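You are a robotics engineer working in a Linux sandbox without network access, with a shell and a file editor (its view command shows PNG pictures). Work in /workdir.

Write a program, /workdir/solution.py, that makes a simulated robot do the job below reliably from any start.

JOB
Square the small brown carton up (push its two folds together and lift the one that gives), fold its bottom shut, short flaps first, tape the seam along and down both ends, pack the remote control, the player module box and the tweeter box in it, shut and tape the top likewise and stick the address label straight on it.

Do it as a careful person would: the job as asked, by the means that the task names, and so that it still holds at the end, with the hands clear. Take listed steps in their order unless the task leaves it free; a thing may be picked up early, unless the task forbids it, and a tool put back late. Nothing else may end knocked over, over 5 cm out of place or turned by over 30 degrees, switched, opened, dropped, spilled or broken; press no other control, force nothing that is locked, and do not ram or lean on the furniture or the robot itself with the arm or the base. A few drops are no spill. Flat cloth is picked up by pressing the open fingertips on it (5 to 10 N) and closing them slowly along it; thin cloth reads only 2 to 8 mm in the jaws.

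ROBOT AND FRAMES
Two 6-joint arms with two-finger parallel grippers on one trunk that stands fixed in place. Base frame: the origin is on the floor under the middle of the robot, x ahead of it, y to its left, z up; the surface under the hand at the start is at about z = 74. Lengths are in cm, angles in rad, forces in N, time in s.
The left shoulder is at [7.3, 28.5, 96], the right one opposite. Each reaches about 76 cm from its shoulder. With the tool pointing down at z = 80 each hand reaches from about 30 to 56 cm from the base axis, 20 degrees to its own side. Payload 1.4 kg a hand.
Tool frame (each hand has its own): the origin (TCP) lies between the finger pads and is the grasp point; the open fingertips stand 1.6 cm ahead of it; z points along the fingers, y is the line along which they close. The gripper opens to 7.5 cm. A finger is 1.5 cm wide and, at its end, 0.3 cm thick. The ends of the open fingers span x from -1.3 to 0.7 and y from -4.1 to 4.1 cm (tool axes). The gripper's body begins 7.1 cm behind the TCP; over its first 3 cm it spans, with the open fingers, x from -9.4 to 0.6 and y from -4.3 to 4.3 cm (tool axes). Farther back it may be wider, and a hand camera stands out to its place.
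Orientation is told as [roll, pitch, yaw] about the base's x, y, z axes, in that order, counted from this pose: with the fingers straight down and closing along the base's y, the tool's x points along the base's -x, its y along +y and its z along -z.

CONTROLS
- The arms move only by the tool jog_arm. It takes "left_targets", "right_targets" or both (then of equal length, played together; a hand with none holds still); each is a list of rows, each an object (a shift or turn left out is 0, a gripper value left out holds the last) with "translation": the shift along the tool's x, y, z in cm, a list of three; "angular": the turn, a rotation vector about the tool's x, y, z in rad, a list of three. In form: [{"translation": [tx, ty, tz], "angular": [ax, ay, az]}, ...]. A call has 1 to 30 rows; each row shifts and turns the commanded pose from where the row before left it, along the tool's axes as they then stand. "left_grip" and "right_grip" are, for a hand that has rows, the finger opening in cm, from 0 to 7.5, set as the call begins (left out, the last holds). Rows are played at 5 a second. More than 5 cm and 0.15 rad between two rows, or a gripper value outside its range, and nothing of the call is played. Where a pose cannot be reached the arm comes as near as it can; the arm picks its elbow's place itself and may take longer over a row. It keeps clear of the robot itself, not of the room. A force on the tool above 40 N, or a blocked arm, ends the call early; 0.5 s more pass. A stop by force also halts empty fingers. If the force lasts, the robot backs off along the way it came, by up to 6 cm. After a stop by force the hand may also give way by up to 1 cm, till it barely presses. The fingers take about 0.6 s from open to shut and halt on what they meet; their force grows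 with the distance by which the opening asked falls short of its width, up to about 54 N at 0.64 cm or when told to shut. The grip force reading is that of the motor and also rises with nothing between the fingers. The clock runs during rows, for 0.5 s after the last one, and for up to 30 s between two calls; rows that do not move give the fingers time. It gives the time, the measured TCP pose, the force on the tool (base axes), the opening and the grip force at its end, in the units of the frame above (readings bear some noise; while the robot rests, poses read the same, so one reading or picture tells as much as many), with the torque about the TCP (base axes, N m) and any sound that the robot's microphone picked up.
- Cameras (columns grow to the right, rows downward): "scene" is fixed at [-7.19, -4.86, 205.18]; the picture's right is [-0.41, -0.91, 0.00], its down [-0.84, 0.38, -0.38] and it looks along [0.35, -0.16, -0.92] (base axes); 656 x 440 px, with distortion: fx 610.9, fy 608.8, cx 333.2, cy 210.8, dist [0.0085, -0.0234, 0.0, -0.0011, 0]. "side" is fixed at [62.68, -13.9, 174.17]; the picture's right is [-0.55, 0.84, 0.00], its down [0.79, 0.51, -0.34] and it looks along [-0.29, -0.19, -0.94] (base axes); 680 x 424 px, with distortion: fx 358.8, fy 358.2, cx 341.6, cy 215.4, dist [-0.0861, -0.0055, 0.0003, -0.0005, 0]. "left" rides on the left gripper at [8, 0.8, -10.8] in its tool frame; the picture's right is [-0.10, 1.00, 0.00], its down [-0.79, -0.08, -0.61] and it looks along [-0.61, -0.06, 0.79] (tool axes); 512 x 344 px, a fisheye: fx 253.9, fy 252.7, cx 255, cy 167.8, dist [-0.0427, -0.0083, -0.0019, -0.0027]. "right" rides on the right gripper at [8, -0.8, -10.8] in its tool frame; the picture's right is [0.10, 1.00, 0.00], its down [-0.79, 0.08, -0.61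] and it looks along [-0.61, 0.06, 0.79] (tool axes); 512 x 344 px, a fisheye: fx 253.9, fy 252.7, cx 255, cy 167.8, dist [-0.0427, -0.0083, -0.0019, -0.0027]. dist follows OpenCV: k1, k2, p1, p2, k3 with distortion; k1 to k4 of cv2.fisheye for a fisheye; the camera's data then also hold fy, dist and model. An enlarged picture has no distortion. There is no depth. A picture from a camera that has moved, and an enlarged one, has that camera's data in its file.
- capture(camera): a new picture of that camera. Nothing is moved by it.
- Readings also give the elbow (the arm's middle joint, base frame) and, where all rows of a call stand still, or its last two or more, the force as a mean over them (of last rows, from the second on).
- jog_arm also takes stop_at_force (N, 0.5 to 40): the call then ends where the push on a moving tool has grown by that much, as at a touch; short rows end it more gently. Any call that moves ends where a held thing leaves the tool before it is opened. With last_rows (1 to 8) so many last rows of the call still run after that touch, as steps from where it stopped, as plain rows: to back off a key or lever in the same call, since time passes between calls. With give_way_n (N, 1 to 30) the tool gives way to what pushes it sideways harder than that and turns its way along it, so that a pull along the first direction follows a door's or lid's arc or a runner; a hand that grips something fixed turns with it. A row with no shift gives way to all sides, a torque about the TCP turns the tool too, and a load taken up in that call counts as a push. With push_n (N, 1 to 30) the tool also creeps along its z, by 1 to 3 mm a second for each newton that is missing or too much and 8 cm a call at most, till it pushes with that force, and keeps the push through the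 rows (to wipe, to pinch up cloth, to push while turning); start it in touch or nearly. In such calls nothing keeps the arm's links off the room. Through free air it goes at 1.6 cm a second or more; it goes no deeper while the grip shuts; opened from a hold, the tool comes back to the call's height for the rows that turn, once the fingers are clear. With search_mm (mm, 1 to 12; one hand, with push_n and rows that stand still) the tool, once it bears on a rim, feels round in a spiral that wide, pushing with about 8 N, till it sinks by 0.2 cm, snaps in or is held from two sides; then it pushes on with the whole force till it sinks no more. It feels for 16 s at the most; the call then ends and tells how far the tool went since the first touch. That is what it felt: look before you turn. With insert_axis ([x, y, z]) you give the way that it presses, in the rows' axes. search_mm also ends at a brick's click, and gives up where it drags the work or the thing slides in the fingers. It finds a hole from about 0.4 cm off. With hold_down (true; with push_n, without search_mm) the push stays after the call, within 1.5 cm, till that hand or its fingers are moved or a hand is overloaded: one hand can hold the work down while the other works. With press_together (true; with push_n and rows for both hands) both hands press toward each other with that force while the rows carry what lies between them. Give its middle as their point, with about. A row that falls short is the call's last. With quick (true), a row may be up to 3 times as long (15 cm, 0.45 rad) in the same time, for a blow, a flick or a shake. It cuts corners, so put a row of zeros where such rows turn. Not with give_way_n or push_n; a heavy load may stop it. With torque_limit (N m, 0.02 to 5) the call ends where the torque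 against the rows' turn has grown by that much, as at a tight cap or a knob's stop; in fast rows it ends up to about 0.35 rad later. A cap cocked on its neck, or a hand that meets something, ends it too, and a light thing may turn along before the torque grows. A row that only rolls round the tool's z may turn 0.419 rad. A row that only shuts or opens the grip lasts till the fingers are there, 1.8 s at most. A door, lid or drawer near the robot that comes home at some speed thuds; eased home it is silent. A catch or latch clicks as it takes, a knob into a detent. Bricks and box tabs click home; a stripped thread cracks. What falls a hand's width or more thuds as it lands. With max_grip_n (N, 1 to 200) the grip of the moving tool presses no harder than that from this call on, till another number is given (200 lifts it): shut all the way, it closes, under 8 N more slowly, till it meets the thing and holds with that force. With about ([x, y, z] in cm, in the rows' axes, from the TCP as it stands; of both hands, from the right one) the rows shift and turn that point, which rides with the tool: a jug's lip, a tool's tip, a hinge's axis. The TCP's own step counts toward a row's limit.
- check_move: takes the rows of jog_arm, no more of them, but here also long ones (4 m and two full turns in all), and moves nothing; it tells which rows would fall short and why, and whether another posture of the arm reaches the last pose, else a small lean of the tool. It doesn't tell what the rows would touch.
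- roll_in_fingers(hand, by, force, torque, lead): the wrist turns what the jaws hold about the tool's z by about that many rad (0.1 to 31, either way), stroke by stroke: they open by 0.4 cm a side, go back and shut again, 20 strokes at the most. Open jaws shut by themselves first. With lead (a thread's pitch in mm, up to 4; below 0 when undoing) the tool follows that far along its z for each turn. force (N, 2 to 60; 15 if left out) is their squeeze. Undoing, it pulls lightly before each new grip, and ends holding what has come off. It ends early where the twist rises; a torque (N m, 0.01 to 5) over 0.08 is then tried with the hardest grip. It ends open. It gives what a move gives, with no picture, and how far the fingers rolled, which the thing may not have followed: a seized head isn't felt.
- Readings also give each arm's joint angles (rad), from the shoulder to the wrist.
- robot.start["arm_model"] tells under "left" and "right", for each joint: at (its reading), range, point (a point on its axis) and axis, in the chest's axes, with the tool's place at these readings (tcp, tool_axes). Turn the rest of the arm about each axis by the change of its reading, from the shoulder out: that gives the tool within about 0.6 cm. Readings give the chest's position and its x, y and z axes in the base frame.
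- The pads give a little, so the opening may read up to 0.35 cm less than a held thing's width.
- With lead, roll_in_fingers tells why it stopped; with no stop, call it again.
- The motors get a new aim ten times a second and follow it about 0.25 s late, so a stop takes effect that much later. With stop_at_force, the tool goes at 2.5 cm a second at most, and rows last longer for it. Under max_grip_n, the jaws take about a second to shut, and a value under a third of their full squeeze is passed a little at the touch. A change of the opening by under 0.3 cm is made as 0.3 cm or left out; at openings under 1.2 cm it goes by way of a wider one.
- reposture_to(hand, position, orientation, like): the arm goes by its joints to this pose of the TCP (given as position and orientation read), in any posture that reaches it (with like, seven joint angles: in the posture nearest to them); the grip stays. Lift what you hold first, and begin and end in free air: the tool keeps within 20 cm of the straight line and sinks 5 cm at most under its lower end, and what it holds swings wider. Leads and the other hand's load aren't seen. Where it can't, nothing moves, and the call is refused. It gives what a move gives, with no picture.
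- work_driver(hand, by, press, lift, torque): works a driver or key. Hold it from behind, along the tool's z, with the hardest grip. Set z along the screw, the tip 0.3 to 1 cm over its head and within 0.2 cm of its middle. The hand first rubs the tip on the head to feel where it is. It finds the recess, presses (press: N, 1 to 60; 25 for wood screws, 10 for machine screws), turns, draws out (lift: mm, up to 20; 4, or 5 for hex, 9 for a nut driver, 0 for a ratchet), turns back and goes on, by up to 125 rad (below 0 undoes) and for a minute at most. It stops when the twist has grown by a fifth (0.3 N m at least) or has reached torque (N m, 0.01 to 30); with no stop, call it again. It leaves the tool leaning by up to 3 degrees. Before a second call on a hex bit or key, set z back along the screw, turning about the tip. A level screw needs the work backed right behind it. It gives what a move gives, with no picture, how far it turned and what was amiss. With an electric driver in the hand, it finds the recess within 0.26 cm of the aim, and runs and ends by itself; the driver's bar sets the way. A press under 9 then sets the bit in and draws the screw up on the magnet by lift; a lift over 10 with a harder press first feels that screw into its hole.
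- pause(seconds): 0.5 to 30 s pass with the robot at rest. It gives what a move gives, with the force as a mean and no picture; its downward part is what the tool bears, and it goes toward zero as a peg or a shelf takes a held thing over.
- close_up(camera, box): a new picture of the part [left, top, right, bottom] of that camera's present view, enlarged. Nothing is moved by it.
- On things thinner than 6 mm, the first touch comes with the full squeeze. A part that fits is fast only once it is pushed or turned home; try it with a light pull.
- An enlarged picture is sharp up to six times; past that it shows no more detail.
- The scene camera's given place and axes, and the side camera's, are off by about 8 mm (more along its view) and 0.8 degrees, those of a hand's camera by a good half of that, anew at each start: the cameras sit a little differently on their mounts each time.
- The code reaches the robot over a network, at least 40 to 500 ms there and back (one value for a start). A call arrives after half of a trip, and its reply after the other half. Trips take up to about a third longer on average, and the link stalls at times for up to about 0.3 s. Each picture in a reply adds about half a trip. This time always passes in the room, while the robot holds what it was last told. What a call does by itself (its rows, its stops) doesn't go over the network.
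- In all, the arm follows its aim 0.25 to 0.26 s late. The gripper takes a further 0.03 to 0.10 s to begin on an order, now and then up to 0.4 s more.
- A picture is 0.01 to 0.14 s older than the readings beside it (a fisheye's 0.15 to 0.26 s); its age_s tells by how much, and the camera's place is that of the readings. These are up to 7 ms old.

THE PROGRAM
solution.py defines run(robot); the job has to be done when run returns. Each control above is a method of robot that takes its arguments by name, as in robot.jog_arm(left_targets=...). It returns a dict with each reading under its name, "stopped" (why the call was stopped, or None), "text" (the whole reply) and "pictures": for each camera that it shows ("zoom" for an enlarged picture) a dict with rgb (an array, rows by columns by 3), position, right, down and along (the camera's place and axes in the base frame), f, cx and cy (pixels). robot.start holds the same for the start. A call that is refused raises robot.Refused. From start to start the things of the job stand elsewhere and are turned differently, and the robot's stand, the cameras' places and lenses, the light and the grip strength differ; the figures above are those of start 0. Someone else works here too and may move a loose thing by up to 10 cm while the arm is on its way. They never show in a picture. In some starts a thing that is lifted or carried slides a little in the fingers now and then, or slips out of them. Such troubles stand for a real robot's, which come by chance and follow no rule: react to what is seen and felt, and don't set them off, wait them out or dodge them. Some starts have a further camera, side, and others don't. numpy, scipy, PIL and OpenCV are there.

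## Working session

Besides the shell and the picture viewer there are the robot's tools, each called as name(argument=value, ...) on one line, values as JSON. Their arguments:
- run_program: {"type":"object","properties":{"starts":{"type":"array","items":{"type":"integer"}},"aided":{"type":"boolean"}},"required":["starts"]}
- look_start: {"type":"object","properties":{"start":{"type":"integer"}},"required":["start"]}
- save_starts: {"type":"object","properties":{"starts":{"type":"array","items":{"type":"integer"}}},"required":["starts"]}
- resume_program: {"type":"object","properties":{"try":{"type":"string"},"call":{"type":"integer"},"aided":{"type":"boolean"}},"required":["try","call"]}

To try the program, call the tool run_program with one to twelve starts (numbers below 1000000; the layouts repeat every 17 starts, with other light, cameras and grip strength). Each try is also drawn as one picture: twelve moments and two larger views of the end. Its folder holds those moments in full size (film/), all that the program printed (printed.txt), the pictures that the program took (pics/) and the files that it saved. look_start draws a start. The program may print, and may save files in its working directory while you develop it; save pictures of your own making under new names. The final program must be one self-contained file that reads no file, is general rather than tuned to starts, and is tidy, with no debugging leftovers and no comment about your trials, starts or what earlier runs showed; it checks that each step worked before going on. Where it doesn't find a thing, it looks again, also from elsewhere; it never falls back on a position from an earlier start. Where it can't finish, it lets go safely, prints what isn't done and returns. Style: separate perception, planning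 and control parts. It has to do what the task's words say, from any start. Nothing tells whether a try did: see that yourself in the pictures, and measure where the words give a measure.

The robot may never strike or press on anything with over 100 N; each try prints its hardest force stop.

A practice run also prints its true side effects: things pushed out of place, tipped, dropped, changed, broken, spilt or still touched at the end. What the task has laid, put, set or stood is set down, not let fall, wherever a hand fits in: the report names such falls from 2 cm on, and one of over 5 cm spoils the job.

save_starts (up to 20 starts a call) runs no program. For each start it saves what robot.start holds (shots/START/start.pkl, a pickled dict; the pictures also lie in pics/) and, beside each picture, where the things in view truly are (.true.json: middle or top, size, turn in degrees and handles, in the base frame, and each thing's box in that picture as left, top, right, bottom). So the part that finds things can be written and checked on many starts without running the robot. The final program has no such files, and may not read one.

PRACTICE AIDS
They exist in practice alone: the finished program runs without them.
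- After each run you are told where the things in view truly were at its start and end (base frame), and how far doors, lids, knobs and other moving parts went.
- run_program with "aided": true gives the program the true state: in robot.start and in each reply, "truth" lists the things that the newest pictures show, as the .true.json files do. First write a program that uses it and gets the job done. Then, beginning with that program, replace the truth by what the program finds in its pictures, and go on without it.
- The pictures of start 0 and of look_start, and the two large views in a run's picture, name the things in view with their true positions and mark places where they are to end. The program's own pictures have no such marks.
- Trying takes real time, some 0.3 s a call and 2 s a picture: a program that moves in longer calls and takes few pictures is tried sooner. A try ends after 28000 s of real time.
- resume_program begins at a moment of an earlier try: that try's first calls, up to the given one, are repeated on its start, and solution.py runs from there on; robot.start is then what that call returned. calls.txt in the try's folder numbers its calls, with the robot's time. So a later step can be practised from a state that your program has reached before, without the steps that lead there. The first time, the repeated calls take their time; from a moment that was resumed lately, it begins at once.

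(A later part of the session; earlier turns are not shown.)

```bash
cd /workdir && cat src/d1_planning.py src/d2_plans.py
```

```text
# =============================================================================
# Planning: hand postures, and clear ways between them
# =============================================================================

AMPLE = 3.
# The nearer a part of the finger is to its tip, the closer it may come to things.
FINGER_SLACK = np.repeat([9, 3, 1.7, 1.7, .7, .7, .5, .3], 2)
NO_SLACK = np.zeros(0)
JOINT_LEVERS = np.array([40., 40, 35, 30, 30, 25])


class Trouble(Exception):
    """Something cannot be done, or did not go as planned."""


@dataclass
class Aim:
    """A tool pose, and the force and torque that the tool is to exert there."""
    pose: np.ndarray
    wrench: np.ndarray = field(default_factory=lambda: np.zeros(6))


def pushing(pose, force, point=TIP):
    return Aim(pose, wrench_at(pose, point, force))


def as_aims(way):
    return [aim if isinstance(aim, Aim) else Aim(aim) for aim in way]


class Ways:
    """Alternative ways for a hand to do something, as named stages of stacked aims or bare poses.

    Besides the room, the arm has to avoid some parts of the thing that it works on.
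    The swept points are those that this thing passes through.
    """

    def __init__(self, opening, liking, avoid=Boxes(), swept=None, load=None, slack=FINGER_SLACK, **stages):
        self.opening, self.avoid, self.swept, self.load, self.slack = opening, avoid, swept, load, slack
        self.stages = {name: as_aims(way) for name, way in stages.items()}
        self.poses = np.stack(np.broadcast_arrays(*(aim.pose for way in self.stages.values() for aim in way)), 1)
        self.liking = np.broadcast_to(liking, len(self.poses))

    def stage(self, name, number):
        count = len(self.poses)
        return [Aim(np.broadcast_to(aim.pose, (count, 4, 4))[number], np.broadcast_to(aim.wrench, (count, 6))[number])
                for aim in self.stages[name]]


def chosen(ways, numbers):
    """For each stage of the ways with these numbers, each hand's aims."""
    return {name: {hand: ways[hand].stage(name, number) for hand, number in numbers.items()}
            for name in next(iter(ways.values())).stages}


def clearances(balls, obstacles, others=None, slack=NO_SLACK):
    """How far each ball of an arm stays from the table, the robot, the obstacles and other balls."""
    gaps = (obstacles + TRUNK + TABLE).gap(balls[..., :3]) - balls[..., 3]
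    if others is not None:
        gaps = np.minimum(gaps, ball_gaps(balls, others))
    gaps[..., :len(slack)] += slack
    gaps[..., UPPER_ARM] += [0, 3, 9]
    loose = np.r_[:HAND_BALLS, UPPER_ARM.stop:balls.shape[-2]]
    gaps[..., loose] = np.minimum(gaps[..., loose], ball_gaps(balls[..., loose, :], balls[..., UPPER_ARM, :]) + 1)
    return gaps


def rate(arm, ways, obstacles, others):
    """The ways within reach, best first: their numbers, their least room and the arm's balls."""
    joints, room = arm.solve(ways.poses)
    room = np.minimum(room.min(1), AMPLE)
    if ways.swept is not None:
        room = np.minimum(room, (obstacles + TRUNK).gap(ways.swept).min(-1))
    numbers = np.argsort(-worth(room) - ways.liking)[:np.clip(np.sum(room > -.5), 10, 300)]
    balls = arm.balls(joints[numbers], ways.opening, ways.load)
    room = np.minimum(room[numbers], clearances(balls, obstacles + ways.avoid, others, ways.slack).min((1, 2)))
    order = np.argsort(-worth(room) - ways.liking[numbers])[:16]
    return numbers[order], room[order], balls[order]


def worth(room):
    """Room is worth the more the scarcer it is."""
    return room + 4 * np.minimum(room, .7)


def choose(calibration, ways, obstacles, others=None):
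    """The number of the best way for each hand, and the least room that these leave."""
    rated = {hand: rate(calibration.arm(hand), options, obstacles, others) for hand, options in ways.items()}
    if len(rated) == 1:
        (hand, (numbers, room, _)), = rated.items()
        return {hand: numbers[0]}, room[0]
    (left, left_room, left_balls), (right, right_room, right_balls) = rated[LEFT], rated[RIGHT]
    gaps = ball_gaps(left_balls[:, None], right_balls[None])
    gaps[..., :len(FINGER_SLACK)] += np.minimum(FINGER_SLACK, 1.5)
    room = np.minimum(np.minimum(left_room[:, None], right_room), gaps.min((2, 3)) - .5)
    i, j = peak(worth(room) + ways[LEFT].liking[left, None] + ways[RIGHT].liking[right])
    return {LEFT: left[i], RIGHT: right[j]}, room[i, j]


def stride(first, last):
    """About how far an arm's parts move between two sets of joint angles."""
    return norm((last - first) * JOINT_LEVERS)


def detours(arm, first, last):
    """Joint angles to pass through where the straight way is blocked."""
    ends = arm.pose(np.array([first, last]))
    up, back = grid([0, 4, 9, 15, 22], [0, 5, 10])
    raised, room = arm.solve((shift(z=up) @ ends[:, None] @ shift(z=-back)).reshape(-1, 4, 4))
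    chance = np.random.default_rng(0)
    between = first + chance.random((110, 1)) * (last - first)
    between += [0, -.25, -.1, 0, 0, 0] + chance.normal(size=(110, 6)) * np.linspace(.15, .7, 110)[:, None]
    return np.clip(np.concatenate([raised[room > -7], between]), JOINT_LOW + .08, JOINT_HIGH - .08)


def route(arm, first, last, opening, load, obstacles, others):
    """The corners of a clear way from one set of joint angles to another, or None."""
    def gaps(joints):
        return clearances(arm.balls(joints, opening, load), obstacles, others)

    def clear(joints, margin):
        eased = end_gaps + (.1 * stride(ends, joints[:, None]) - .5)[..., None]
        return np.all(gaps(joints) > np.minimum(eased.min(1), margin), 1)

    def passable(a, b, margin):
        return clear(np.linspace(a, b, int(stride(a, b) / 2) + 3), margin).all()

    ends = np.array([first, last])
    end_gaps = gaps(ends)
    if passable(first, last, 2.5):
        return ends
    for margin in (2.5, 1.2):
        nodes = np.concatenate([ends, detours(arm, first, last)])
        nodes = nodes[clear(nodes, margin)]
        costs = stride(nodes[:, None], nodes) + 6
        proven = set()
        for _ in range(400):
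            before = dijkstra(costs, indices=1, return_predecessors=True)[1]
            if before[0] < 0:
                break
            way = [0]
            while way[-1] != 1:
                way.append(before[way[-1]])
            for a, b in set(zip(way, way[1:])) - proven:
                if not passable(nodes[a], nodes[b], margin):
                    costs[a, b] = costs[b, a] = 0
                    break
                proven.add((a, b))
            else:
                return nodes[way]
    return None


def viewing(target, ranges, slopes, bearings, rolls):
    """Tool poses that hold the hand's camera on a target, from all these places."""
    far, slope, bearing, roll = grid(ranges, slopes, bearings, rolls)
    return (at(target) @ posture(bearing, QUARTER - slope) @ shift(z=-far) @ turn(Z, roll)
            @ turn(Y, -np.arcsin(GAZE[0])) @ at(-Calibration.LENS))


def in_step(routes):
    """The routes with corners added, so that all take equally many steps."""
    lengths = {hand: np.r_[0, np.cumsum(stride(way[:-1], way[1:]) + 1e-6)] for hand, way in routes.items()}
    shares = np.unique(np.concatenate([length / length[-1] for length in lengths.values()]))
    return {hand: np.transpose([np.interp(shares * lengths[hand][-1], lengths[hand], angles) for angles in way.T])
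            for hand, way in routes.items()}


# =============================================================================
# Planning: what the hands do to the carton
# =============================================================================

def raised(pose, height):
    return shift(z=height) @ pose


def passing(points, first, poses):
    """Where points of a thing come to lie as it is moved from its first pose through others."""
    return np.concatenate([apply((pose @ inverse(first))[..., None, :, :], points) for pose in poses], -2)


def dragging(carton, goal, hands=HANDS):
    """A fingertip of each hand presses on the flat carton and slides it. One alone cannot turn it."""
    feet = blend(carton.foot, goal, [0, .33, .67, 1])
    along, across, tilt, lean = grid([0, 5, 9, 13], [-8, 0, 8], span(0, .75, .25), [0, .35])
    liking = -abs(along - 10 * (len(hands) - 1)) / 6 - abs(across) / 14 - tilt - lean
    ways = {}
    for hand in hands:
        postures = posture(bearing(hand, origin(goal)), tilt, SIDE[hand] * lean)
        poses = [touch(apply(foot, vec(SIDE[hand] * along, across, 1)), Z, postures) for foot in feet]
        ways[hand] = Ways(0, liking, ready=[raised(poses[0], 6)], press=[poses[0]],
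                          drag=[pushing(pose, -6 * Z) for pose in poses], leave=[poses[-1], raised(poses[-1], 5)])
    return ways


def lower_wall(carton):
    """The middle of the long wall that a lying carton rests on."""
    return carton.foot @ shift(-WIDTH / 2 * np.cos(carton.shear))


def squeezing(carton):
    """The shut fingers push the two folds together, and the right ones lift theirs as it gives."""
    frame = lower_wall(carton)
    along = rotate(frame, X)
    tilt, swivel, lean = grid(span(-.2, .6, .2), span(-.6, .6, .3), [-.15, 0, .15])

    def left(angle, force=0., off=vec()):
        pose = frame @ touch(vec(-10, 0, .25) + off * [-1, 1, 1], -X, posture(QUARTER, tilt, lean - .55) @ turn(Z, swivel))
        return pushing(pose, force * (np.cos(.41 * angle) * along - .05 * Z))

    def right(angle, force=0., off=vec()):
        fold = vec(10.1 + 14.3 * np.cos(angle), 0, 14.3 * np.sin(angle) - .3 - .7 * angle)
        pose = frame @ touch(fold + off, X, posture(QUARTER, tilt, lean) @ turn(Z, swivel))
        return pushing(pose, -force * (np.cos(.41 * angle) * along + np.sin(.41 * angle) * Z))

    return {hand: Ways(0, -abs(tilt) - 2 * abs(swivel) - 5 * abs(lean),
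                       ready=[aim(FLAT, off=vec(2, 0, 4))], lower=[aim(FLAT, off=vec(1.6))],
                       pinch=[aim(FLAT), aim(FLAT, 10), aim(.15, 10)], squeeze=[aim(.15, 31)],
                       lift=[aim(*step) for step in ((.24, 27), (.36, 19), (.52, 13), (.78, 9), (1.05, 6), (1.3, 5))],
                       leave=[aim(1.2), aim(.55), aim(.5, off=vec(2, 0, 2))])
            for hand, aim in ((LEFT, left), (RIGHT, right))}


def bending(carton):
    """The right jaws straddle the upper right corner and bend the tube past square, by as much as it springs back.

    The left fingers keep it from sliding until the pressure from above does.
    """
    frame = lower_wall(carton)
    tilt, lean = grid(span(-.3, .6, .1), [-.1, 0, .1])
    opening = 4.5

    def corner(angle, force=vec(), off=vec()):
        point = vec(10 + 11.8 * np.cos(angle) + .5 * np.sin(angle), 0, .3 + 11.8 * np.sin(angle) - .3 * np.cos(angle))
        postures = posture(QUARTER, tilt, lean + np.arcsin(2.2 * np.sin(max(angle, QUARTER)) / opening))
        return pushing(frame @ tip_at(point + off, postures, TIP - opening / 2 * Y), rotate(frame, force))

    def stop(off=vec(), force=vec()):
        return pushing(frame @ tip_at(vec(-10.4, 0, .4) + off, posture(QUARTER, tilt, lean - .6)), rotate(frame, force))

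    start, liking = carton.shear, -abs(tilt - .1) - 8 * abs(lean)
    held, away = stop(force=vec(2, 0, -1)), stop(vec(-8, 0, 13))
    return {LEFT: Ways(0, liking, ready=[stop(vec(-2, 0, 3))], lower=[stop(vec(-1.2))], push=[held] * 4,
                       clear=[stop(vec(-2.5, 0, 1.5)), away], bend=[away] * 2, leave=[away] * 3),
            RIGHT: Ways(opening, liking, ready=[corner(start, off=vec(3.5, 0, 4))], lower=[corner(start, off=vec(2.5, 0, .5))],
                        push=[corner(angle, -2 * X, .7 * Z) for angle in np.linspace(start + .1, 1.71, 4)],
                        clear=[corner(1.75, vec(-2, 0, -6))] * 2, bend=[corner(angle, vec(-1, 0, -5)) for angle in (2.05, 2.42)],
                        leave=[corner(2.05), corner(1.55), corner(1.5, off=vec(2, 0, 4))])}


def clasp(side, reach, tilt, lean, swivel):
    """Tool poses, in a frame across the carton, with the fingertips on the wall at this side."""
    return touch(side * reach * X, side * X, posture(QUARTER, tilt, side * lean) @ turn(Z, swivel))


def rolling(carton, goal):
    """Lifted between two fingertips, the carton is turned near side up, and rolled the last part on its edge."""
    first, last = carton, carton.rolled().placed(goal)
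    arc = [last.foot @ shift(y=-first.height) @ turn(X, angle) @ shift(0, first.height, last.height) for angle in (.5, .25, 0)]
    high = max(first.height, last.height) + 3.7
    lifted, turned = raised(first.foot, (high + first.height) / 2), raised(arc[0], TABLE_Z + high - arc[0][2, 3])
    swept = passing(first.boxes().rim_points(), first.middle,
                    [*blend(lifted, turned @ turn(X, -QUARTER), [0, .5, 1]), *(arc @ turn(X, -QUARTER))])
    tilt, amount, lean, swivel = grid(span(.75, 1.35, .15), [1.25, 1.45], [.55, .75, .95], [-.4, 0, .4])
    ways = {}
    for hand, side in SIDE.items():
        def hold(middle, swung, force=6., up=.45, off=0.):
            level = at(origin(middle)) @ turn(Z, heading(middle))
            pose = level @ clasp(side, LENGTH / 2 + CARD + off, tilt - swung * amount, lean, swivel)
            return pushing(pose, rotate(level, vec(-side * force, 0, up)))

        ways[hand] = Ways(0, 2 * amount - lean - abs(swivel), swept=swept,
                          ready=[hold(first.middle, 0, 0, 0, 2.5)], pinch=[hold(first.middle, 0, 0, 0), hold(first.middle, 0)],
                          swing=[hold(lifted, 0), hold(blend(lifted, turned, .6), .5), hold(turned, 1)],
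                          lower=[hold(middle, 1, up=-1) for middle in arc],
                          leave=[hold(last.middle, 1, 0, 0), hold(last.middle, 1, 0, 0, 2.5)])
    return ways


def sliding(carton, goal, quarters):
    """Between two fingertips, on the walls so many quarter turns from its ends, the carton is slid and turned."""
    feet = blend(carton.foot, goal, span(0, 1, 1 / 6))
    reach = (WIDTH if quarters % 2 else LENGTH) / 2 + CARD
    frames = feet @ shift(z=carton.height + 1) @ turn(Z, quarters * QUARTER)
    swept = passing(carton.boxes().rim_points(), carton.foot, feet[1:])
    tilt, lean, swivel = grid([-.3, 0, .3], [.25, .5], span(-1.6, 1.6, .4))
    ways = {}
    for hand, side in SIDE.items():
        on, off = clasp(side, reach, tilt, lean, swivel), clasp(side, reach + 2.2, tilt, lean, swivel)
        fingers = place_balls(frames[0] @ on, np.vstack([FINGER_BALLS[3:], GRIPPER_BALLS]))
        crowded = np.maximum(.8 + fingers[..., 3] - carton.boxes().gap(fingers[..., :3]), 0).max(1)
        ways[hand] = Ways(0, 2 * lean - abs(tilt) - .4 * abs(swivel) - 5 * crowded, swept=swept,
                          ready=[frames[0] @ off], pinch=[frames[0] @ on],
                          slide=[pushing(frame @ on, rotate(frame, -4.5 * side * X)) for frame in frames],
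                          leave=[frames[-1] @ on, frames[-1] @ off])
    return ways


def on_flap(carton, flap, angle, postures, place, force=0., point=TIP):
    """A fingertip on a flap at this angle. Its place is along the hinge, off the flap's face, and up the flap."""
    face = carton.hinges()[flap] @ turn(X, -angle)
    normal = rotate(face, -Y)
    pose = touch(apply(face, place * [1, -1, 1]) + CARD / 2 * normal, normal, attitude(carton.foot) @ postures, point)
    return pushing(pose, -force * normal, point)


def tucking(carton):
    """Each hand folds a short flap in. The two open fingers of the right one then hold both down."""
    tilt, lean, swivel = grid(span(0, .5, .1), [.5, .7], [-.4, 0, .4])
    avoid = carton.boxes().without(4 + LEFT_END, 4 + RIGHT_END)
    folds = (0, 0), (.45, 3), (.9, 4), (1.35, 4.5), (1.7, 5), (2.05, 5)

    def left(angle, force=0., off=0., radius=4.3):
        return on_flap(carton, LEFT_END, angle, posture(QUARTER, tilt, -lean) @ turn(Z, swivel), vec(1.5, off, radius), force)

    def right(angle, force=0., off=0., radius=4.3):
        return on_flap(carton, RIGHT_END, angle, posture(QUARTER, tilt * .6), vec(-1.5, off, radius), force, TIP - 3.9 * Y)

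    holding = carton.top @ touch(vec(0, .2, -CARD - .2), Z, posture(QUARTER, tilt * .6))
    slack = np.r_[FINGER_SLACK + 1.7, [2.] * 9]
    return {LEFT: Ways(0, -abs(tilt - .2) - abs(lean - .7) - abs(swivel), avoid, slack=slack,
                       ready=[left(0, off=2, radius=8)], lower=[left(0, off=1.5)], fold=[left(*fold) for fold in folds],
                       hold=[left(2.05, 5, radius=3.6)] * 2, leave=[left(1.5, radius=3.3), left(1.5, off=4, radius=1)]),
            RIGHT: Ways(WIDE_OPEN, -4 * abs(tilt - .3), avoid, slack=slack,
                        ready=[right(0, off=2.5, radius=9)], lower=[right(0, off=1.5)], fold=[right(*fold) for fold in folds],
                        hold=[right(1.55, 2, radius=5), pushing(holding, -2.5 * Z)], leave=[pushing(holding, -7 * Z)] * 2)}


def creasing(carton):
    """The left hand pinches the near flap's corner from the side and turns the flap in over the short ones."""
    lean, flip = grid(span(1.2, 1.6, .1), [0, np.pi])

    def corner(angle, back=0.):
        return carton.hinges()[NEAR] @ turn(X, -angle) @ shift(-8.6, 0, 5.2) @ posture(0, lean) @ turn(Z, flip) @ shift(z=-back)

    start = carton.flaps[NEAR]
    return {LEFT: Ways(4.5, -lean, ready=[corner(start, 5.5)], reach=[corner(start)],
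                       start=[corner(angle) for angle in (.26, .52, .78)], finish=[corner(1.02)],
                       back=[corner(.8), corner(.58)], leave=[corner(.58, 5)])}


def closing_far(carton):
    """The right fingertips push the far flap flat."""
    yaw, tilt, lean = grid(span(.7, 2.3, .4), span(-.5, .3, .2), span(.3, .9, .2))
    postures = posture(yaw, tilt, lean)
    start = carton.flaps[FAR]
    avoid = carton.boxes().without(4 + FAR, 4 + LEFT_END, 4 + RIGHT_END)

    def far(angle, force=0., off=0.):
        return on_flap(carton, FAR, angle, postures, vec(-1.5, off, 5.), force)

    fingers = place_balls(far(.3).pose, np.vstack([FINGER_BALLS[3:], GRIPPER_BALLS]))
    crowded = np.maximum(fingers[..., 3] - carton.folded({FAR: .3}).boxes().gap(fingers[..., :3]), 0).max(1)
    return {RIGHT: Ways(0, -abs(lean - .6) - 2 * tilt - 2 * crowded, avoid, ready=[far(start, off=2.5)],
                        fold=[far(start), far(.45, 4.5), far(.85, 5.5), far(1.25, 6), far(QUARTER + .04, 8)])}


def pressing(carton):
    """The left hand pushes the near flap flat with one finger, and holds the lid shut with one on either flap."""
    tilt, yaw = grid(span(.5, .9, .1), [-.2, 0, .2])
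    opening, postures = 4., posture(yaw, tilt)
    finger, start = TIP - (opening / 2 + .15) * Y, min(carton.flaps[NEAR], QUARTER)
    shut = carton.top @ touch(vec(-3.6, 0, 0), Z, postures)

    def near(share, force=0., off=0.):
        return on_flap(carton, NEAR, start + share * (QUARTER - start), postures, vec(-3.6, off, 5.), force, finger)

    return {LEFT: Ways(opening, -3 * abs(tilt - .8) - 3 * abs(yaw), ready=[raised(near(0, off=1.5).pose, 3)],
                       lower=[near(0, off=1.2)], fold=[near(0), near(.4, 5), near(.7, 6.5), near(1, 8)],
                       press=[pushing(shut, -19 * Z)], leave=[shut, raised(shut, 3) @ shift(z=-6)])}


GUN_TILT = .3


def gun_grip(tilt):
    """The tool's pose in the frame of the gun, on the handle and with the camera toward the roller."""
    return shift(-3.9, HANDLE_Y, -.6) @ posture(np.pi, -tilt)


def taping(carton, grip):
    """The roller runs up the right end wall, over the edge and along the seam past its middle. Lifting it cuts the tape."""
    upright, trailing = grid(span(1.4, 1.9, .1), span(.9, 1.9, .2))
    wall, roller = LENGTH / 2 + CARD + ROLLER_RADIUS, apply(inverse(grip), ROLLER)

    def gun(along, height, force=vec(), share=0.):
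        pose = carton.top @ shift(along, 0, height) @ turn(Y, upright + share * (trailing - upright)) @ turn(X, QUARTER)
        return pushing(pose @ at(-ROLLER) @ grip, rotate(carton.foot, force), roller)

    down = vec(-1.5, 0, -11)
    return {RIGHT: Ways(HANDLE_WIDTH, -3 * abs(upright - 1.5) - abs(trailing - 1.3), carton.boxes(),
                        ready=[gun(wall + 3, -6)], touch=[gun(wall, -6), gun(wall, -6, -6.5 * X)],
                        climb=[gun(wall, -1.8, vec(-6.5, 0, 1)), gun(wall - .3, -1, -2 * X), gun(wall - .3, 1, vec(-2, 0, 2)),
                               gun(9.5, 2.3, vec(-1, 0, 1)), gun(7.5, 2.3, -X)],
                        press=[gun(7.5, ROLLER_RADIUS, down), gun(4, ROLLER_RADIUS, down)],
                        roll=[gun(-4, ROLLER_RADIUS, down, 1)],
                        cut=[gun(-4, ROLLER_RADIUS, -X, 1), gun(-4.5, 11, share=1)])}


# =============================================================================
# Planning: what the hands do to the other things
# =============================================================================

def taking_gun(place):
    """The right hand lifts the gun by its handle."""
    tilt = GUN_TILT + span(-.1, .1, .1)
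    grips = place @ GUN_LYING @ gun_grip(tilt)
    return {RIGHT: Ways(5, -5 * abs(tilt - GUN_TILT), ready=[raised(grips, 7)], lower=[grips], lift=[raised(grips, 8)])}


def shifting_gun(place, goal):
    """The right hand slides and turns the gun on the table by the knob on its hub."""
    yaw, tilt = grid(span(-3, 3, .4), [0, .15, .3])
    feet = blend(place, goal, span(0, 1, .2))
    poses = [foot @ GUN_LYING @ touch(HUB, Z, posture(yaw, tilt)) for foot in feet]
    swept = passing(bulk('tape gun', place).rim_points() * [1, 1, 0] + TABLE_Z * Z, place, feet[1:])
    return {RIGHT: Ways(5, -3 * tilt, swept=swept, ready=[raised(poses[0], 6)], lower=[poses[0], pushing(poses[0], -3 * Z)],
                        slide=[pushing(pose, -Z) for pose in poses], leave=[raised(poses[-1], 5)])}


def goods_grip(name, yaw=0., tilt=0., lean=0., short=0.):
    """The tool's pose, in the frame of a thing's foot, that holds it across its width, so far short of its middle."""
    return turn(Z, yaw) @ touch(vec(-short, 0, max(GOODS[name][0][2] - 2, .3) + 2 * abs(lean)), Z, posture(0, tilt, lean), TIP * Z)


def taking(name, liking, grips, **later):
    return Ways(min(GOODS[name][0][1] + 2.4, WIDE_OPEN), liking, slack=np.minimum(FINGER_SLACK, 2) + .5,
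                ready=[raised(grips, 3) @ shift(z=-4)], lower=[grips], lift=[raised(grips, 4) @ shift(z=-2)], **later)


def grasping(hand, name, place):
    """The hand takes a thing from straight above."""
    return {hand: taking(name, 0, place @ goods_grip(name, symmetries(name)))}


def carrying(hand, name, place, goal):
    """The hand takes a thing, at a slant if need be, and sets it down elsewhere."""
    yaw, tilt, lean, short, end = grid(symmetries(name), span(-.2, 1, .15), [-.15, 0, .15], [0, GOODS[name][0][0] / 4], [0, np.pi])
    grips, drops = place @ goods_grip(name, yaw, tilt, lean, short), goal @ goods_grip(name, yaw + end, tilt, lean, short)
    return {hand: taking(name, -abs(tilt) - 8 * abs(lean) - .3 * short, grips, arrive=[raised(drops, 4) @ shift(z=-2)],
                         set_down=[raised(drops, 1), pushing(drops, -Z)], leave=[raised(drops, 3) @ shift(z=-3)])}


# Where each thing's foot goes in the carton, in the order of packing.
BERTHS = {'tweeter box': vec(0, -2.9, 0), 'player module box': vec(0, 2.7, 0), 'remote control': vec(0, 2.7, 2.8)}


def stowing(hand, name, carton):
    """The hand lowers a thing into the open carton. It only just fits, lengthwise, so its sloping side goes nearer the wall."""
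    flip = np.array([0, np.pi])
    berth = carton.foot @ at(BERTHS[name] + 2 * CARD * Z) @ turn(Z, flip) @ shift(1) @ goods_grip(name)
    above = raised(berth, 18.5 - BERTHS[name][2])
    return {hand: Ways(GOODS[name][0][1], 0, ready=[above], lower=[berth, pushing(berth, -2 * Z)], leave=[above])}


def label_grip(slope, roll, skew):
    """The tool's pose, in the label's frame, with the jaws above and below its free end."""
    return shift(-4.6) @ posture(skew, QUARTER - slope) @ turn(Z, roll)


def peeling(hand, place):
    """The hand pinches the label's free end and draws it off the feeder."""
    slope, roll, skew = grid(span(.25, .55, .1), [-QUARTER, QUARTER], span(-.4, .4, .2))

    def grip(back=0., up=0.):
        return place @ shift(-back, 0, LABEL_Z + .6 + up) @ label_grip(slope, roll, skew)

    return {hand: Ways(3, -5 * abs(slope - .45) - 5 * abs(skew), ready=[grip(5, 1)], reach=[grip()], peel=[grip(8), grip(9, 3)])}


def labelling(hand, carton, end, half):
    """One hand lays the label along one half of the lid, from this end, and the other one dabs it down."""
    label = carton.top @ shift(y=3.4 * half) @ turn(Z, np.pi * (end > 0))
    slope, roll = grid([.4, .5, .6], [-QUARTER, QUARTER])
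    lay = label @ shift(z=1 + 1.6 * np.sin(slope)) @ label_grip(slope, roll)
    away = lay @ shift(z=-5)
    yaw, tilt, lean = grid(span(-1.2, 1.2, .4), [0, .3, .6], span(-.6, .6, .3))
    dab = touch(apply(label, 2 * X), Z, posture(bearing(OTHER[hand], origin(label)) + yaw, tilt, lean))
    return {hand: Ways(0, -5 * abs(slope - .5), ready=[raised(lay, 5)], lay=[lay], press=[lay] * 2, free=[away], leave=[raised(away, 3)]),
            OTHER[hand]: Ways(0, -abs(yaw) / 2 - tilt - abs(lean), ready=[raised(dab, 11)], lay=[raised(dab, 4)],
                              press=[dab, pushing(dab, -5 * Z)], free=[pushing(dab, -5 * Z)], leave=[raised(dab, 4)])}
```

```bash
cd /workdir && cat src/e_control.py src/f_work.py src/g_job.py
```

```text
# =============================================================================
# Control
# =============================================================================

ROW_SHIFT, ROW_TURN = 4.4, .132
# Friction keeps a joint this far behind its command.
JOINT_LAG = .004


@dataclass
class Load:
    """A thing in a hand: its pose in the tool's frame, and in its own its balls and centre of weight."""
    pose: np.ndarray
    shape: np.ndarray
    weight: float = 0.
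    balance: np.ndarray = field(default_factory=vec)

    @property
    def balls(self):
        return place_balls(self.pose, self.shape)


class Arms:
    """Moves the hands to true poses. The joints are springs, so a force is a command beyond the pose."""

    def __init__(self, robot, calibration):
        self.robot, self.calibration = robot, calibration
        self.readings = robot.start
        self.commands = {hand: read_pose(robot.start, hand) for hand in HANDS}
        self.aims = {hand: Aim(self.commands[hand]) for hand in HANDS}
        self.lags = {hand: np.zeros(6) for hand in HANDS}
        self.loads = {}
        self.sounds = []

    def joints(self, hand):
        return read_joints(self.readings, hand)

    def pose(self, hand):
        joints, wrench = self.joints(hand), self.aims[hand].wrench + self._weight(hand, self.aims[hand].pose)
        return self.calibration.arm(hand).pose(joints - FLEX * deflection(hand, joints, wrench))

    def opening(self, hand):
        return self.readings[hand + '_grip_width']

    def load_balls(self, hand):
        return self.loads[hand].balls if hand in self.loads else None

    def balls(self, hand):
        return self.calibration.arm(hand).balls(self.joints(hand), self.opening(hand), self.load_balls(hand))

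    def force(self, hand, point=TIP):
        """The force that a point of the tool exerts, judged by how far the joints trail their command."""
        read, pose = self.joints(hand), read_pose(self.readings, hand)
        trail = solve_joints(hand, self.commands[hand])[0] - self._resting_command(hand)
        per_newton = deflection(hand, read, wrench_at(pose, point, np.eye(3)))
        weights = np.sqrt(JOINT_STIFFNESS)
        return np.linalg.lstsq((per_newton * weights).T, trail * weights, rcond=None)[0]

    def move(self, ways, pace=1., grips=None, **options):
        """Take each hand in straight lines through its aims (or bare poses), both hands in step."""
        count = max(len(way) for way in ways.values())
        corners = {}
        for hand, way in ways.items():
            aims = as_aims(way)
            corners[hand] = [self.aims[hand]] + aims + aims[-1:] * (count - len(aims))
        poses, wrenches = {hand: [] for hand in ways}, {hand: [] for hand in ways}
        for index in range(count):
            pieces = int(max(self._rows(aims[index].pose, aims[index + 1].pose) for aims in corners.values()) * 1.05) + 1
            shares = np.arange(1, pieces + 1) / pieces
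            for hand, aims in corners.items():
                first, last = aims[index:index + 2]
                poses[hand].extend(blend(first.pose, last.pose, shares))
                wrenches[hand].extend(first.wrench + shares[:, None] * (last.wrench - first.wrench))
        self.aims.update({hand: aims[-1] for hand, aims in corners.items()})
        self._play({hand: self._command_joints(hand, np.array(poses[hand]), np.array(wrenches[hand])) for hand in ways},
                   pace, grips, options)

    def follow(self, routes, pace=1., grips=None):
        """Take the hands through free air by way of these joint angles."""
        poses = {hand: self.calibration.arm(hand).pose(joints) for hand, joints in routes.items()}
        self.aims.update({hand: Aim(way[-1]) for hand, way in poses.items()})
        self._play({hand: self._command_joints(hand, way, np.zeros(6)) for hand, way in poses.items()}, pace, grips, {})
        self.trim(*routes)

    def grip(self, openings, force=200):
        """Set the jaws, and wait until they are there."""
        self.move({hand: [self.aims[hand]] * 3 for hand in openings}, grips=openings, max_grip_n=force)

    def trim(self, *hands):
        """In free air a hand rests close to its command, which keeps the record of that from drifting."""
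        for hand in hands:
            resting = tool_pose(hand, self._resting_command(hand))
            apart, turned = distance(self.commands[hand], resting)
            self.commands[hand] = blend(self.commands[hand], resting, .6 if apart < 1 and turned < .05 else 1.)

    def _resting_command(self, hand):
        read = self.joints(hand)
        return read + self.lags[hand] + deflection(hand, read, self._weight(hand, self.aims[hand].pose))

    @staticmethod
    def _rows(first, last):
        apart, turned = distance(first, last)
        return np.maximum(apart / ROW_SHIFT, turned / ROW_TURN)

    def _weight(self, hand, pose):
        load = self.loads.get(hand)
        return np.zeros(6) if load is None else wrench_at(pose, apply(load.pose, load.balance), load.weight * Z)

    def _command_joints(self, hand, poses, wrenches):
        """Where a joint would pass its limit, the tool gives up its direction and keeps its tip in place."""
        arm, tips = self.calibration.arm(hand), apply(poses, TIP)
        for _ in range(6):
            joints = arm.solve(poses)[0]
            lead = (1 + FLEX) * deflection(hand, joints, wrenches + self._weight(hand, poses))
            commanded = np.clip(joints + lead, JOINT_LOW + [.02, .02, .3, .02, .02, .02], JOINT_HIGH - .02)
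            if np.allclose(commanded, joints + lead):
                break
            poses = tip_at(tips, attitude(arm.pose(commanded - lead)))
        last = solve_joints(hand, self.commands[hand])[0] - self.lags[hand]
        for joints, step in zip(commanded, np.diff(commanded, axis=0, prepend=[last])):
            self.lags[hand] = np.clip(self.lags[hand] + step, -JOINT_LAG, JOINT_LAG)
            joints += self.lags[hand]
        return commanded

    def _play(self, paths, pace, grips, options):
        """Cut ways through commanded joint angles into rows, and play them."""
        paths = {hand: np.vstack([solve_joints(hand, self.commands[hand])[0], path]) for hand, path in paths.items()}
        fine = [tool_pose(hand, np.linspace(path[:-1], path[1:], 9)) for hand, path in paths.items()]
        counts = np.max([8 * self._rows(poses[:-1], poses[1:]).max(0) for poses in fine], 0) // pace + 1
        poses = {hand: tool_pose(hand, np.concatenate([np.linspace(a, b, int(count) + 1)[1:]
                                                       for a, b, count in zip(path, path[1:], counts)]))
                 for hand, path in paths.items()}
        for start in range(0, int(counts.sum()), 30):
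            arguments = {hand + '_grip': float(opening) for hand, opening in (grips or {}).items()}
            for hand, way in poses.items():
                way = np.concatenate([[self.commands[hand]], way[start:start + 30]])
                self.commands[hand] = way[-1]
                arguments[hand + '_targets'] = [{'translation': origin(row).tolist(), 'angular': rotation_vector(row).tolist()}
                                                for row in inverse(way[:-1]) @ way[1:]]
            try:
                self.readings = self.robot.jog_arm(**arguments, **options)
                stopped = self.readings['stopped']
            except self.robot.Refused as refusal:
                stopped = str(refusal)
            self.sounds += [line for line in self.readings['text'].splitlines() if line.startswith('heard')]
            if stopped:
                for hand in poses:
                    self.commands[hand], self.aims[hand] = read_pose(self.readings, hand), Aim(self.pose(hand))
                raise Trouble(f'a move was stopped ({stopped})')


# =============================================================================
# The job: seeing, planning and moving put together
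# =============================================================================

class Work:
    def __init__(self, robot):
        self.calibration = Calibration()
        self.arms = Arms(robot, self.calibration)
        self.eyes = Eyes(robot, self.arms, self.calibration)
        self.world = World()
        self.spot = None

    def choose(self, ways, *without):
        """The numbers of the best ways, and their room. A single hand also keeps clear of the other one."""
        others = None if len(ways) == 2 else self.arms.balls(OTHER[next(iter(ways))])
        return choose(self.calibration, ways, self.world.obstacles(*without), others)

    def approach(self, name, *plans, busy=False):
        """Take the hands to where the first good plan for a thing begins, and see that the thing is still there.

        Returns the plan's stages. A hand that has no part in it makes way, unless it is busy.
        """
        def made(plan):
            return plan(self.world.carton if name == 'carton' else self.world.places[name])

        for _ in range(3):
            rated = []
            for plan in plans:
                ways = made(plan)
                rated.append((*(self.choose(ways, name) if busy else choose(self.calibration, ways, self.world.obstacles(name))), plan))
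                if rated[-1][1] > 1:
                    break
            numbers, room, plan = max(rated, key=lambda rating: rating[1])
            if room < -1.5:
                raise Trouble(f'the hands have no room at the {name}')
            ways, before = made(plan), self.world.place(name)
            self.go_to(ways, numbers, busy)
            self.look(name, stay=busy)
            apart, turned = distance(before, self.world.place(name))
            if apart < 2.5 and turned < .25:
                stages = chosen(made(plan), numbers)
                if apart + 10 * turned > .7:
                    self.arms.move(stages['ready'])
                return stages
        raise Trouble(f'the {name} does not stay in its place')

    def go_to(self, ways, numbers, busy=False):
        """Take the hands to the first poses of these ways."""
        goals = {hand: ways[hand].poses[number, 0] for hand, number in numbers.items()}
        if len(ways) == 1 and not busy:
            (hand, number), = numbers.items()
            arm = self.calibration.arm(hand)
            needed = arm.balls(arm.solve(ways[hand].poses[number])[0], WIDE_OPEN).reshape(-1, 4)
            if ball_gaps(self.arms.balls(OTHER[hand]), needed).min() < 7:
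                goals[OTHER[hand]] = self.view(OTHER[hand], origin(goals[hand]), 38, others=needed + [0, 0, 0, 5])
        self.travel(goals, {hand: ways[hand].opening for hand in ways if hand not in self.arms.loads})

    def play(self, stages, **paces):
        for name, pace in paces.items():
            self.arms.move(stages[name], pace)

    def release(self, hand, name, place, opening):
        self.arms.loads.pop(hand, None)
        self.arms.grip({hand: opening})
        self.world.places[name] = place
        self.world.held.discard(name)

    def travel(self, goals, grips=None, without=(), pace=1.):
        """Take the hands through free air to poses, together if they can."""
        arms, obstacles = self.arms, self.world.obstacles(*without)
        openings = {hand: max(arms.opening(hand), (grips or {}).get(hand, 0)) for hand in HANDS}

        def balls(hand, joints):
            return self.calibration.arm(hand).balls(joints, openings[hand], arms.load_balls(hand))

        for order in permutations(goals):
            routes = {}
            for hand in order:
                arm, other = self.calibration.arm(hand), OTHER[hand]
                others = balls(other, routes[other][-1] if other in routes else arms.joints(other))
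                goal = np.clip(arm.solve(goals[hand])[0], JOINT_LOW, JOINT_HIGH)
                routes[hand] = route(arm, arms.joints(hand), goal, openings[hand], arms.load_balls(hand), obstacles, others)
                if routes[hand] is None:
                    break
            else:
                break
        else:
            raise Trouble('there is no clear way for the hands')
        together = in_step(routes)
        turns = [{hand: way[1:]} for hand, way in routes.items()]
        if len(routes) == 2:
            swept = [balls(hand, np.linspace(way[:-1], way[1:], 20)) for hand, way in together.items()]
            gaps = ball_gaps(*swept).min(-1)
            if gaps.min() > min(3, gaps[0, 0] - .3, gaps[-1, -1] - .3):
                turns = [{hand: way[1:] for hand, way in together.items()}]
        for ways in turns:
            arms.follow(ways, pace, {hand: opening for hand, opening in (grips or {}).items() if hand in ways})

    def view(self, hand, target, far, liking=lambda joints: 0, others=None):
        """A pose from which the hand's camera sees a point, clear of other balls or else of the other arm."""
        poses = viewing(target, far * span(.9, 1.2, .15), span(.6, 1.5, .15), bearing(hand, target) + span(-1.4, 1.4, .35),
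                        span(-1, 1, .5))
        joints = self.calibration.arm(hand).solve(poses)[0]
        eyes, screens = apply(poses, Calibration.LENS), self.world.obstacles('carton') + TRUNK
        hidden = np.mean([screens.hide(target + vec(aside, 0, 8), eyes) for aside in (-5, 0, 5)], 0)
        ways = Ways(WIDE_OPEN, liking(joints) - stride(joints, self.arms.joints(hand)) / 80 - 6 * hidden,
                    load=self.arms.load_balls(hand), slack=np.full(HAND_BALLS, -2.), look=[poses])
        others = self.arms.balls(OTHER[hand]) if others is None else others
        return poses[choose(self.calibration, {hand: ways}, self.world.obstacles(), others)[0][hand]]

    def look_around(self, targets=None, far=38):
        """Pictures from all cameras, with those of the hands on a point each, by default on either side of the table."""
        targets = targets or {LEFT: apply(self.world.table, vec(20, 22)), RIGHT: apply(self.world.table, vec(88, 22))}
        left, arm = self.view(LEFT, targets[LEFT], far, others=np.array([[30, -50, 105, 22.]])), self.calibration.arm(LEFT)
        right = self.view(RIGHT, targets[RIGHT], far, others=arm.balls(arm.solve(left)[0], WIDE_OPEN))
        self.travel({LEFT: left, RIGHT: right})
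        return self.eyes.take(*HANDS, *self.eyes.fixed)

    def watch(self, name):
        middle = origin(self.world.carton.middle if name == 'carton' else self.world.places[name])
        return self.eyes.watch(middle, 25 if name == 'carton' else 20)

    def sight(self, name, pictures, first=False):
        """Find a thing in pictures: where it was or, failing that, anywhere on the table."""
        if not first and recognise(self.world, name, self.world.place(name), pictures, self.calibration):
            return True
        guess = search(self.world, name, pictures)
        return guess is not None and recognise(self.world, name, guess, pictures, self.calibration, 2)

    def glance(self, name):
        return self.sight(name, self.watch(name))

    def look(self, name, stay=False):
        """See where a thing is now. Unless the hands have to stay, they look from elsewhere if need be."""
        if not self.glance(name) and not stay:
            self.seek(name, self.eyes.take(*self.eyes.fixed))

    def seek(self, name, pictures, first=False):
        """Find a thing in these pictures or in further ones from other places."""
        if self.sight(name, pictures, first):
            return
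        tries = [] if first else [dict.fromkeys(HANDS, origin(self.world.place(name)))]
        tries += [{hand: apply(self.world.table, vec(52 + SIDE[hand] * aside, deep)) for hand in HANDS}
                  for aside, deep in ((25, 30), (10, 18), (40, 12))]
        if not any(self.sight(name, self.look_around(targets, 32), first) for targets in tries):
            raise Trouble(f'the {name} is nowhere to be seen')

    def judge(self, *outcomes):
        """See which of these states the carton is in, and return its number."""
        pictures = self.eyes.watch(origin(outcomes[0].middle), 25)
        for doubt in (1.5, 3, 3):
            fits = [fit_carton(self.world, outcome, pictures, self.calibration, doubt) for outcome in outcomes]
            best = int(np.argmax([estimate.support for _, estimate in fits]))
            self.world.carton = fits[best][0] if fits[best][1].support > .45 else outcomes[0]
            if fits[best][1].support > .45:
                return best
            if doubt > 2:
                pictures = self.look_around(dict.fromkeys(HANDS, origin(outcomes[0].middle)))
        raise Trouble('the carton is not as expected')


# =============================================================================
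# The job: finding the things and calibrating the arms
# =============================================================================

def survey(work):
    world, eyes, arms, calibration = work.world, work.eyes, work.arms, work.calibration
    find_table(world, list(eyes.first.values()))
    world.carton = Carton(0, 0, 0, shear=FLAT).placed(world.table @ shift(52, 20))
    work.seek('carton', list(eyes.first.values()), first=True)
    target, pictures = origin(world.carton.foot), []
    for hand in HANDS * 5:
        earlier = np.array([picture.joints[hand] for picture in pictures] + [arms.joints(hand)])

        def novelty(joints):
            return 2 * np.minimum(norm((joints[:, None] - earlier) * [1, 1, 1, 1.5, 1.5, .7]).min(1), 1.5)

        work.travel({hand: work.view(hand, target, 32, novelty)}, {hand: WIDE_OPEN})
        pictures += eyes.take(hand)
    around = work.look_around()
    for hand in HANDS:
        find_mount(calibration, [picture for picture in pictures + around if picture.camera == hand])
    if not calibrate(world, calibration, eyes.zoom(target, 26) + pictures):
        raise Trouble('the views of the carton do not agree')
    pictures = around + pictures[-4:]
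    for picture in pictures:
        picture.place(calibration)
    find_table(world, pictures + list(eyes.first.values()))
    if 'leaflet' in world.places:
        recognise(world, 'leaflet', world.places['leaflet'], around, calibration)
    for name in ('tape gun', 'label', *BERTHS):
        work.seek(name, pictures, first=True)
    world.clutter = find_clutter(world, pictures)


# =============================================================================
# The job: squaring the carton up and turning it
# =============================================================================

def pick_up(work, hand, name, plan):
    """Take a thing by a plan, whose stages are returned."""
    arms, (size, _) = work.arms, GOODS[name]
    stages = work.approach(name, plan)
    arms.move(stages['lower'], .5)
    arms.grip({hand: 0}, 12)
    held = inverse(arms.pose(hand)) @ work.world.places[name]
    arms.loads[hand] = Load(held, np.array([[x, 0, size[2] / 2, 2.4] for x in (2 - size[0] / 2, 0, size[0] / 2 - 2)]), .8)
    arms.move(stages['lift'], .5)
    if abs(arms.opening(hand) - size[1]) > .8:
        raise Trouble(f'the {name} is not in the hand')
    work.world.held.add(name)
    return stages


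def set_aside(work, name, zone, upright=False):
    arms, world = work.arms, work.world
    hand, goal = siding(work.calibration, world, name, zone, upright)
    stages = pick_up(work, hand, name, lambda place: carrying(hand, name, place, goal))
    work.travel({hand: stages['arrive'][hand][0].pose})
    arms.move(stages['set_down'], .4)
    work.release(hand, name, goal, min(arms.opening(hand) + 2, WIDE_OPEN))
    arms.move(stages['leave'])


def make_room(work):
    """Choose where to work, move aside the goods that lie there, and slide the flat carton into reach."""
    arms, world = work.arms, work.world
    work.spot = work_spot(work.calibration, world)
    goal = squaring_spot(work.calibration, world, work.spot)
    zone = squaring_zone(world.carton, goal) + work_zone(work.spot)
    for _ in range(8):
        crowding = in_the_way(world, zone)
        apart, turned = distance(world.carton.foot, goal)
        if crowding:
            set_aside(work, min(crowding, key=lambda name: norm(origin(world.places[name]) - SHOULDER[LEFT])), zone)
            continue
        if apart < 2.5 and turned < .12:
            return
        halfway = at(origin(blend(world.carton.foot, goal, .6))) @ attitude(world.carton.foot)
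        stages = work.approach('carton', lambda carton: dragging(carton, goal), lambda carton: dragging(carton, halfway, [RIGHT]))
        for name in GOODS:
            work.glance(name)
        if not in_the_way(world, zone):
            work.play(stages, press=.4, drag=.4, leave=.6)
            world.carton = world.carton.placed(goal if LEFT in stages['drag'] else halfway)
            work.look('carton')
    raise Trouble('the flat carton does not come to its place')


def square_up(work):
    world = work.world
    for _ in range(6):
        if abs(world.carton.shear - QUARTER) < .1:
            return
        if world.carton.shear < .3:
            stages = work.approach('carton', squeezing)
            work.play(stages, lower=.5, pinch=.25, squeeze=.25, lift=.25, leave=.4)
            work.judge(*(replace(world.carton, shear=shear).placed(lower_wall(world.carton) @ shift(WIDTH / 2 * np.cos(shear)))
                         for shear in (.6, FLAT)))
        else:
            stages = work.approach('carton', bending)
            work.play(stages, lower=.5, push=.35, clear=.8, bend=.35, leave=.35)
            work.judge(replace(world.carton, shear=QUARTER).placed(lower_wall(world.carton)), world.carton)
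    raise Trouble('the carton does not stay square')


def roll(work, goal):
    """Turn the carton by a quarter, its near side going up."""
    stages = work.approach('carton', lambda carton: rolling(carton, goal))
    work.play(stages, pinch=.3, swing=.55, lower=.25, leave=.4)
    before = work.world.carton
    if work.judge(before.rolled().placed(goal), before.placed(goal)):
        raise Trouble('the carton did not turn over')
```

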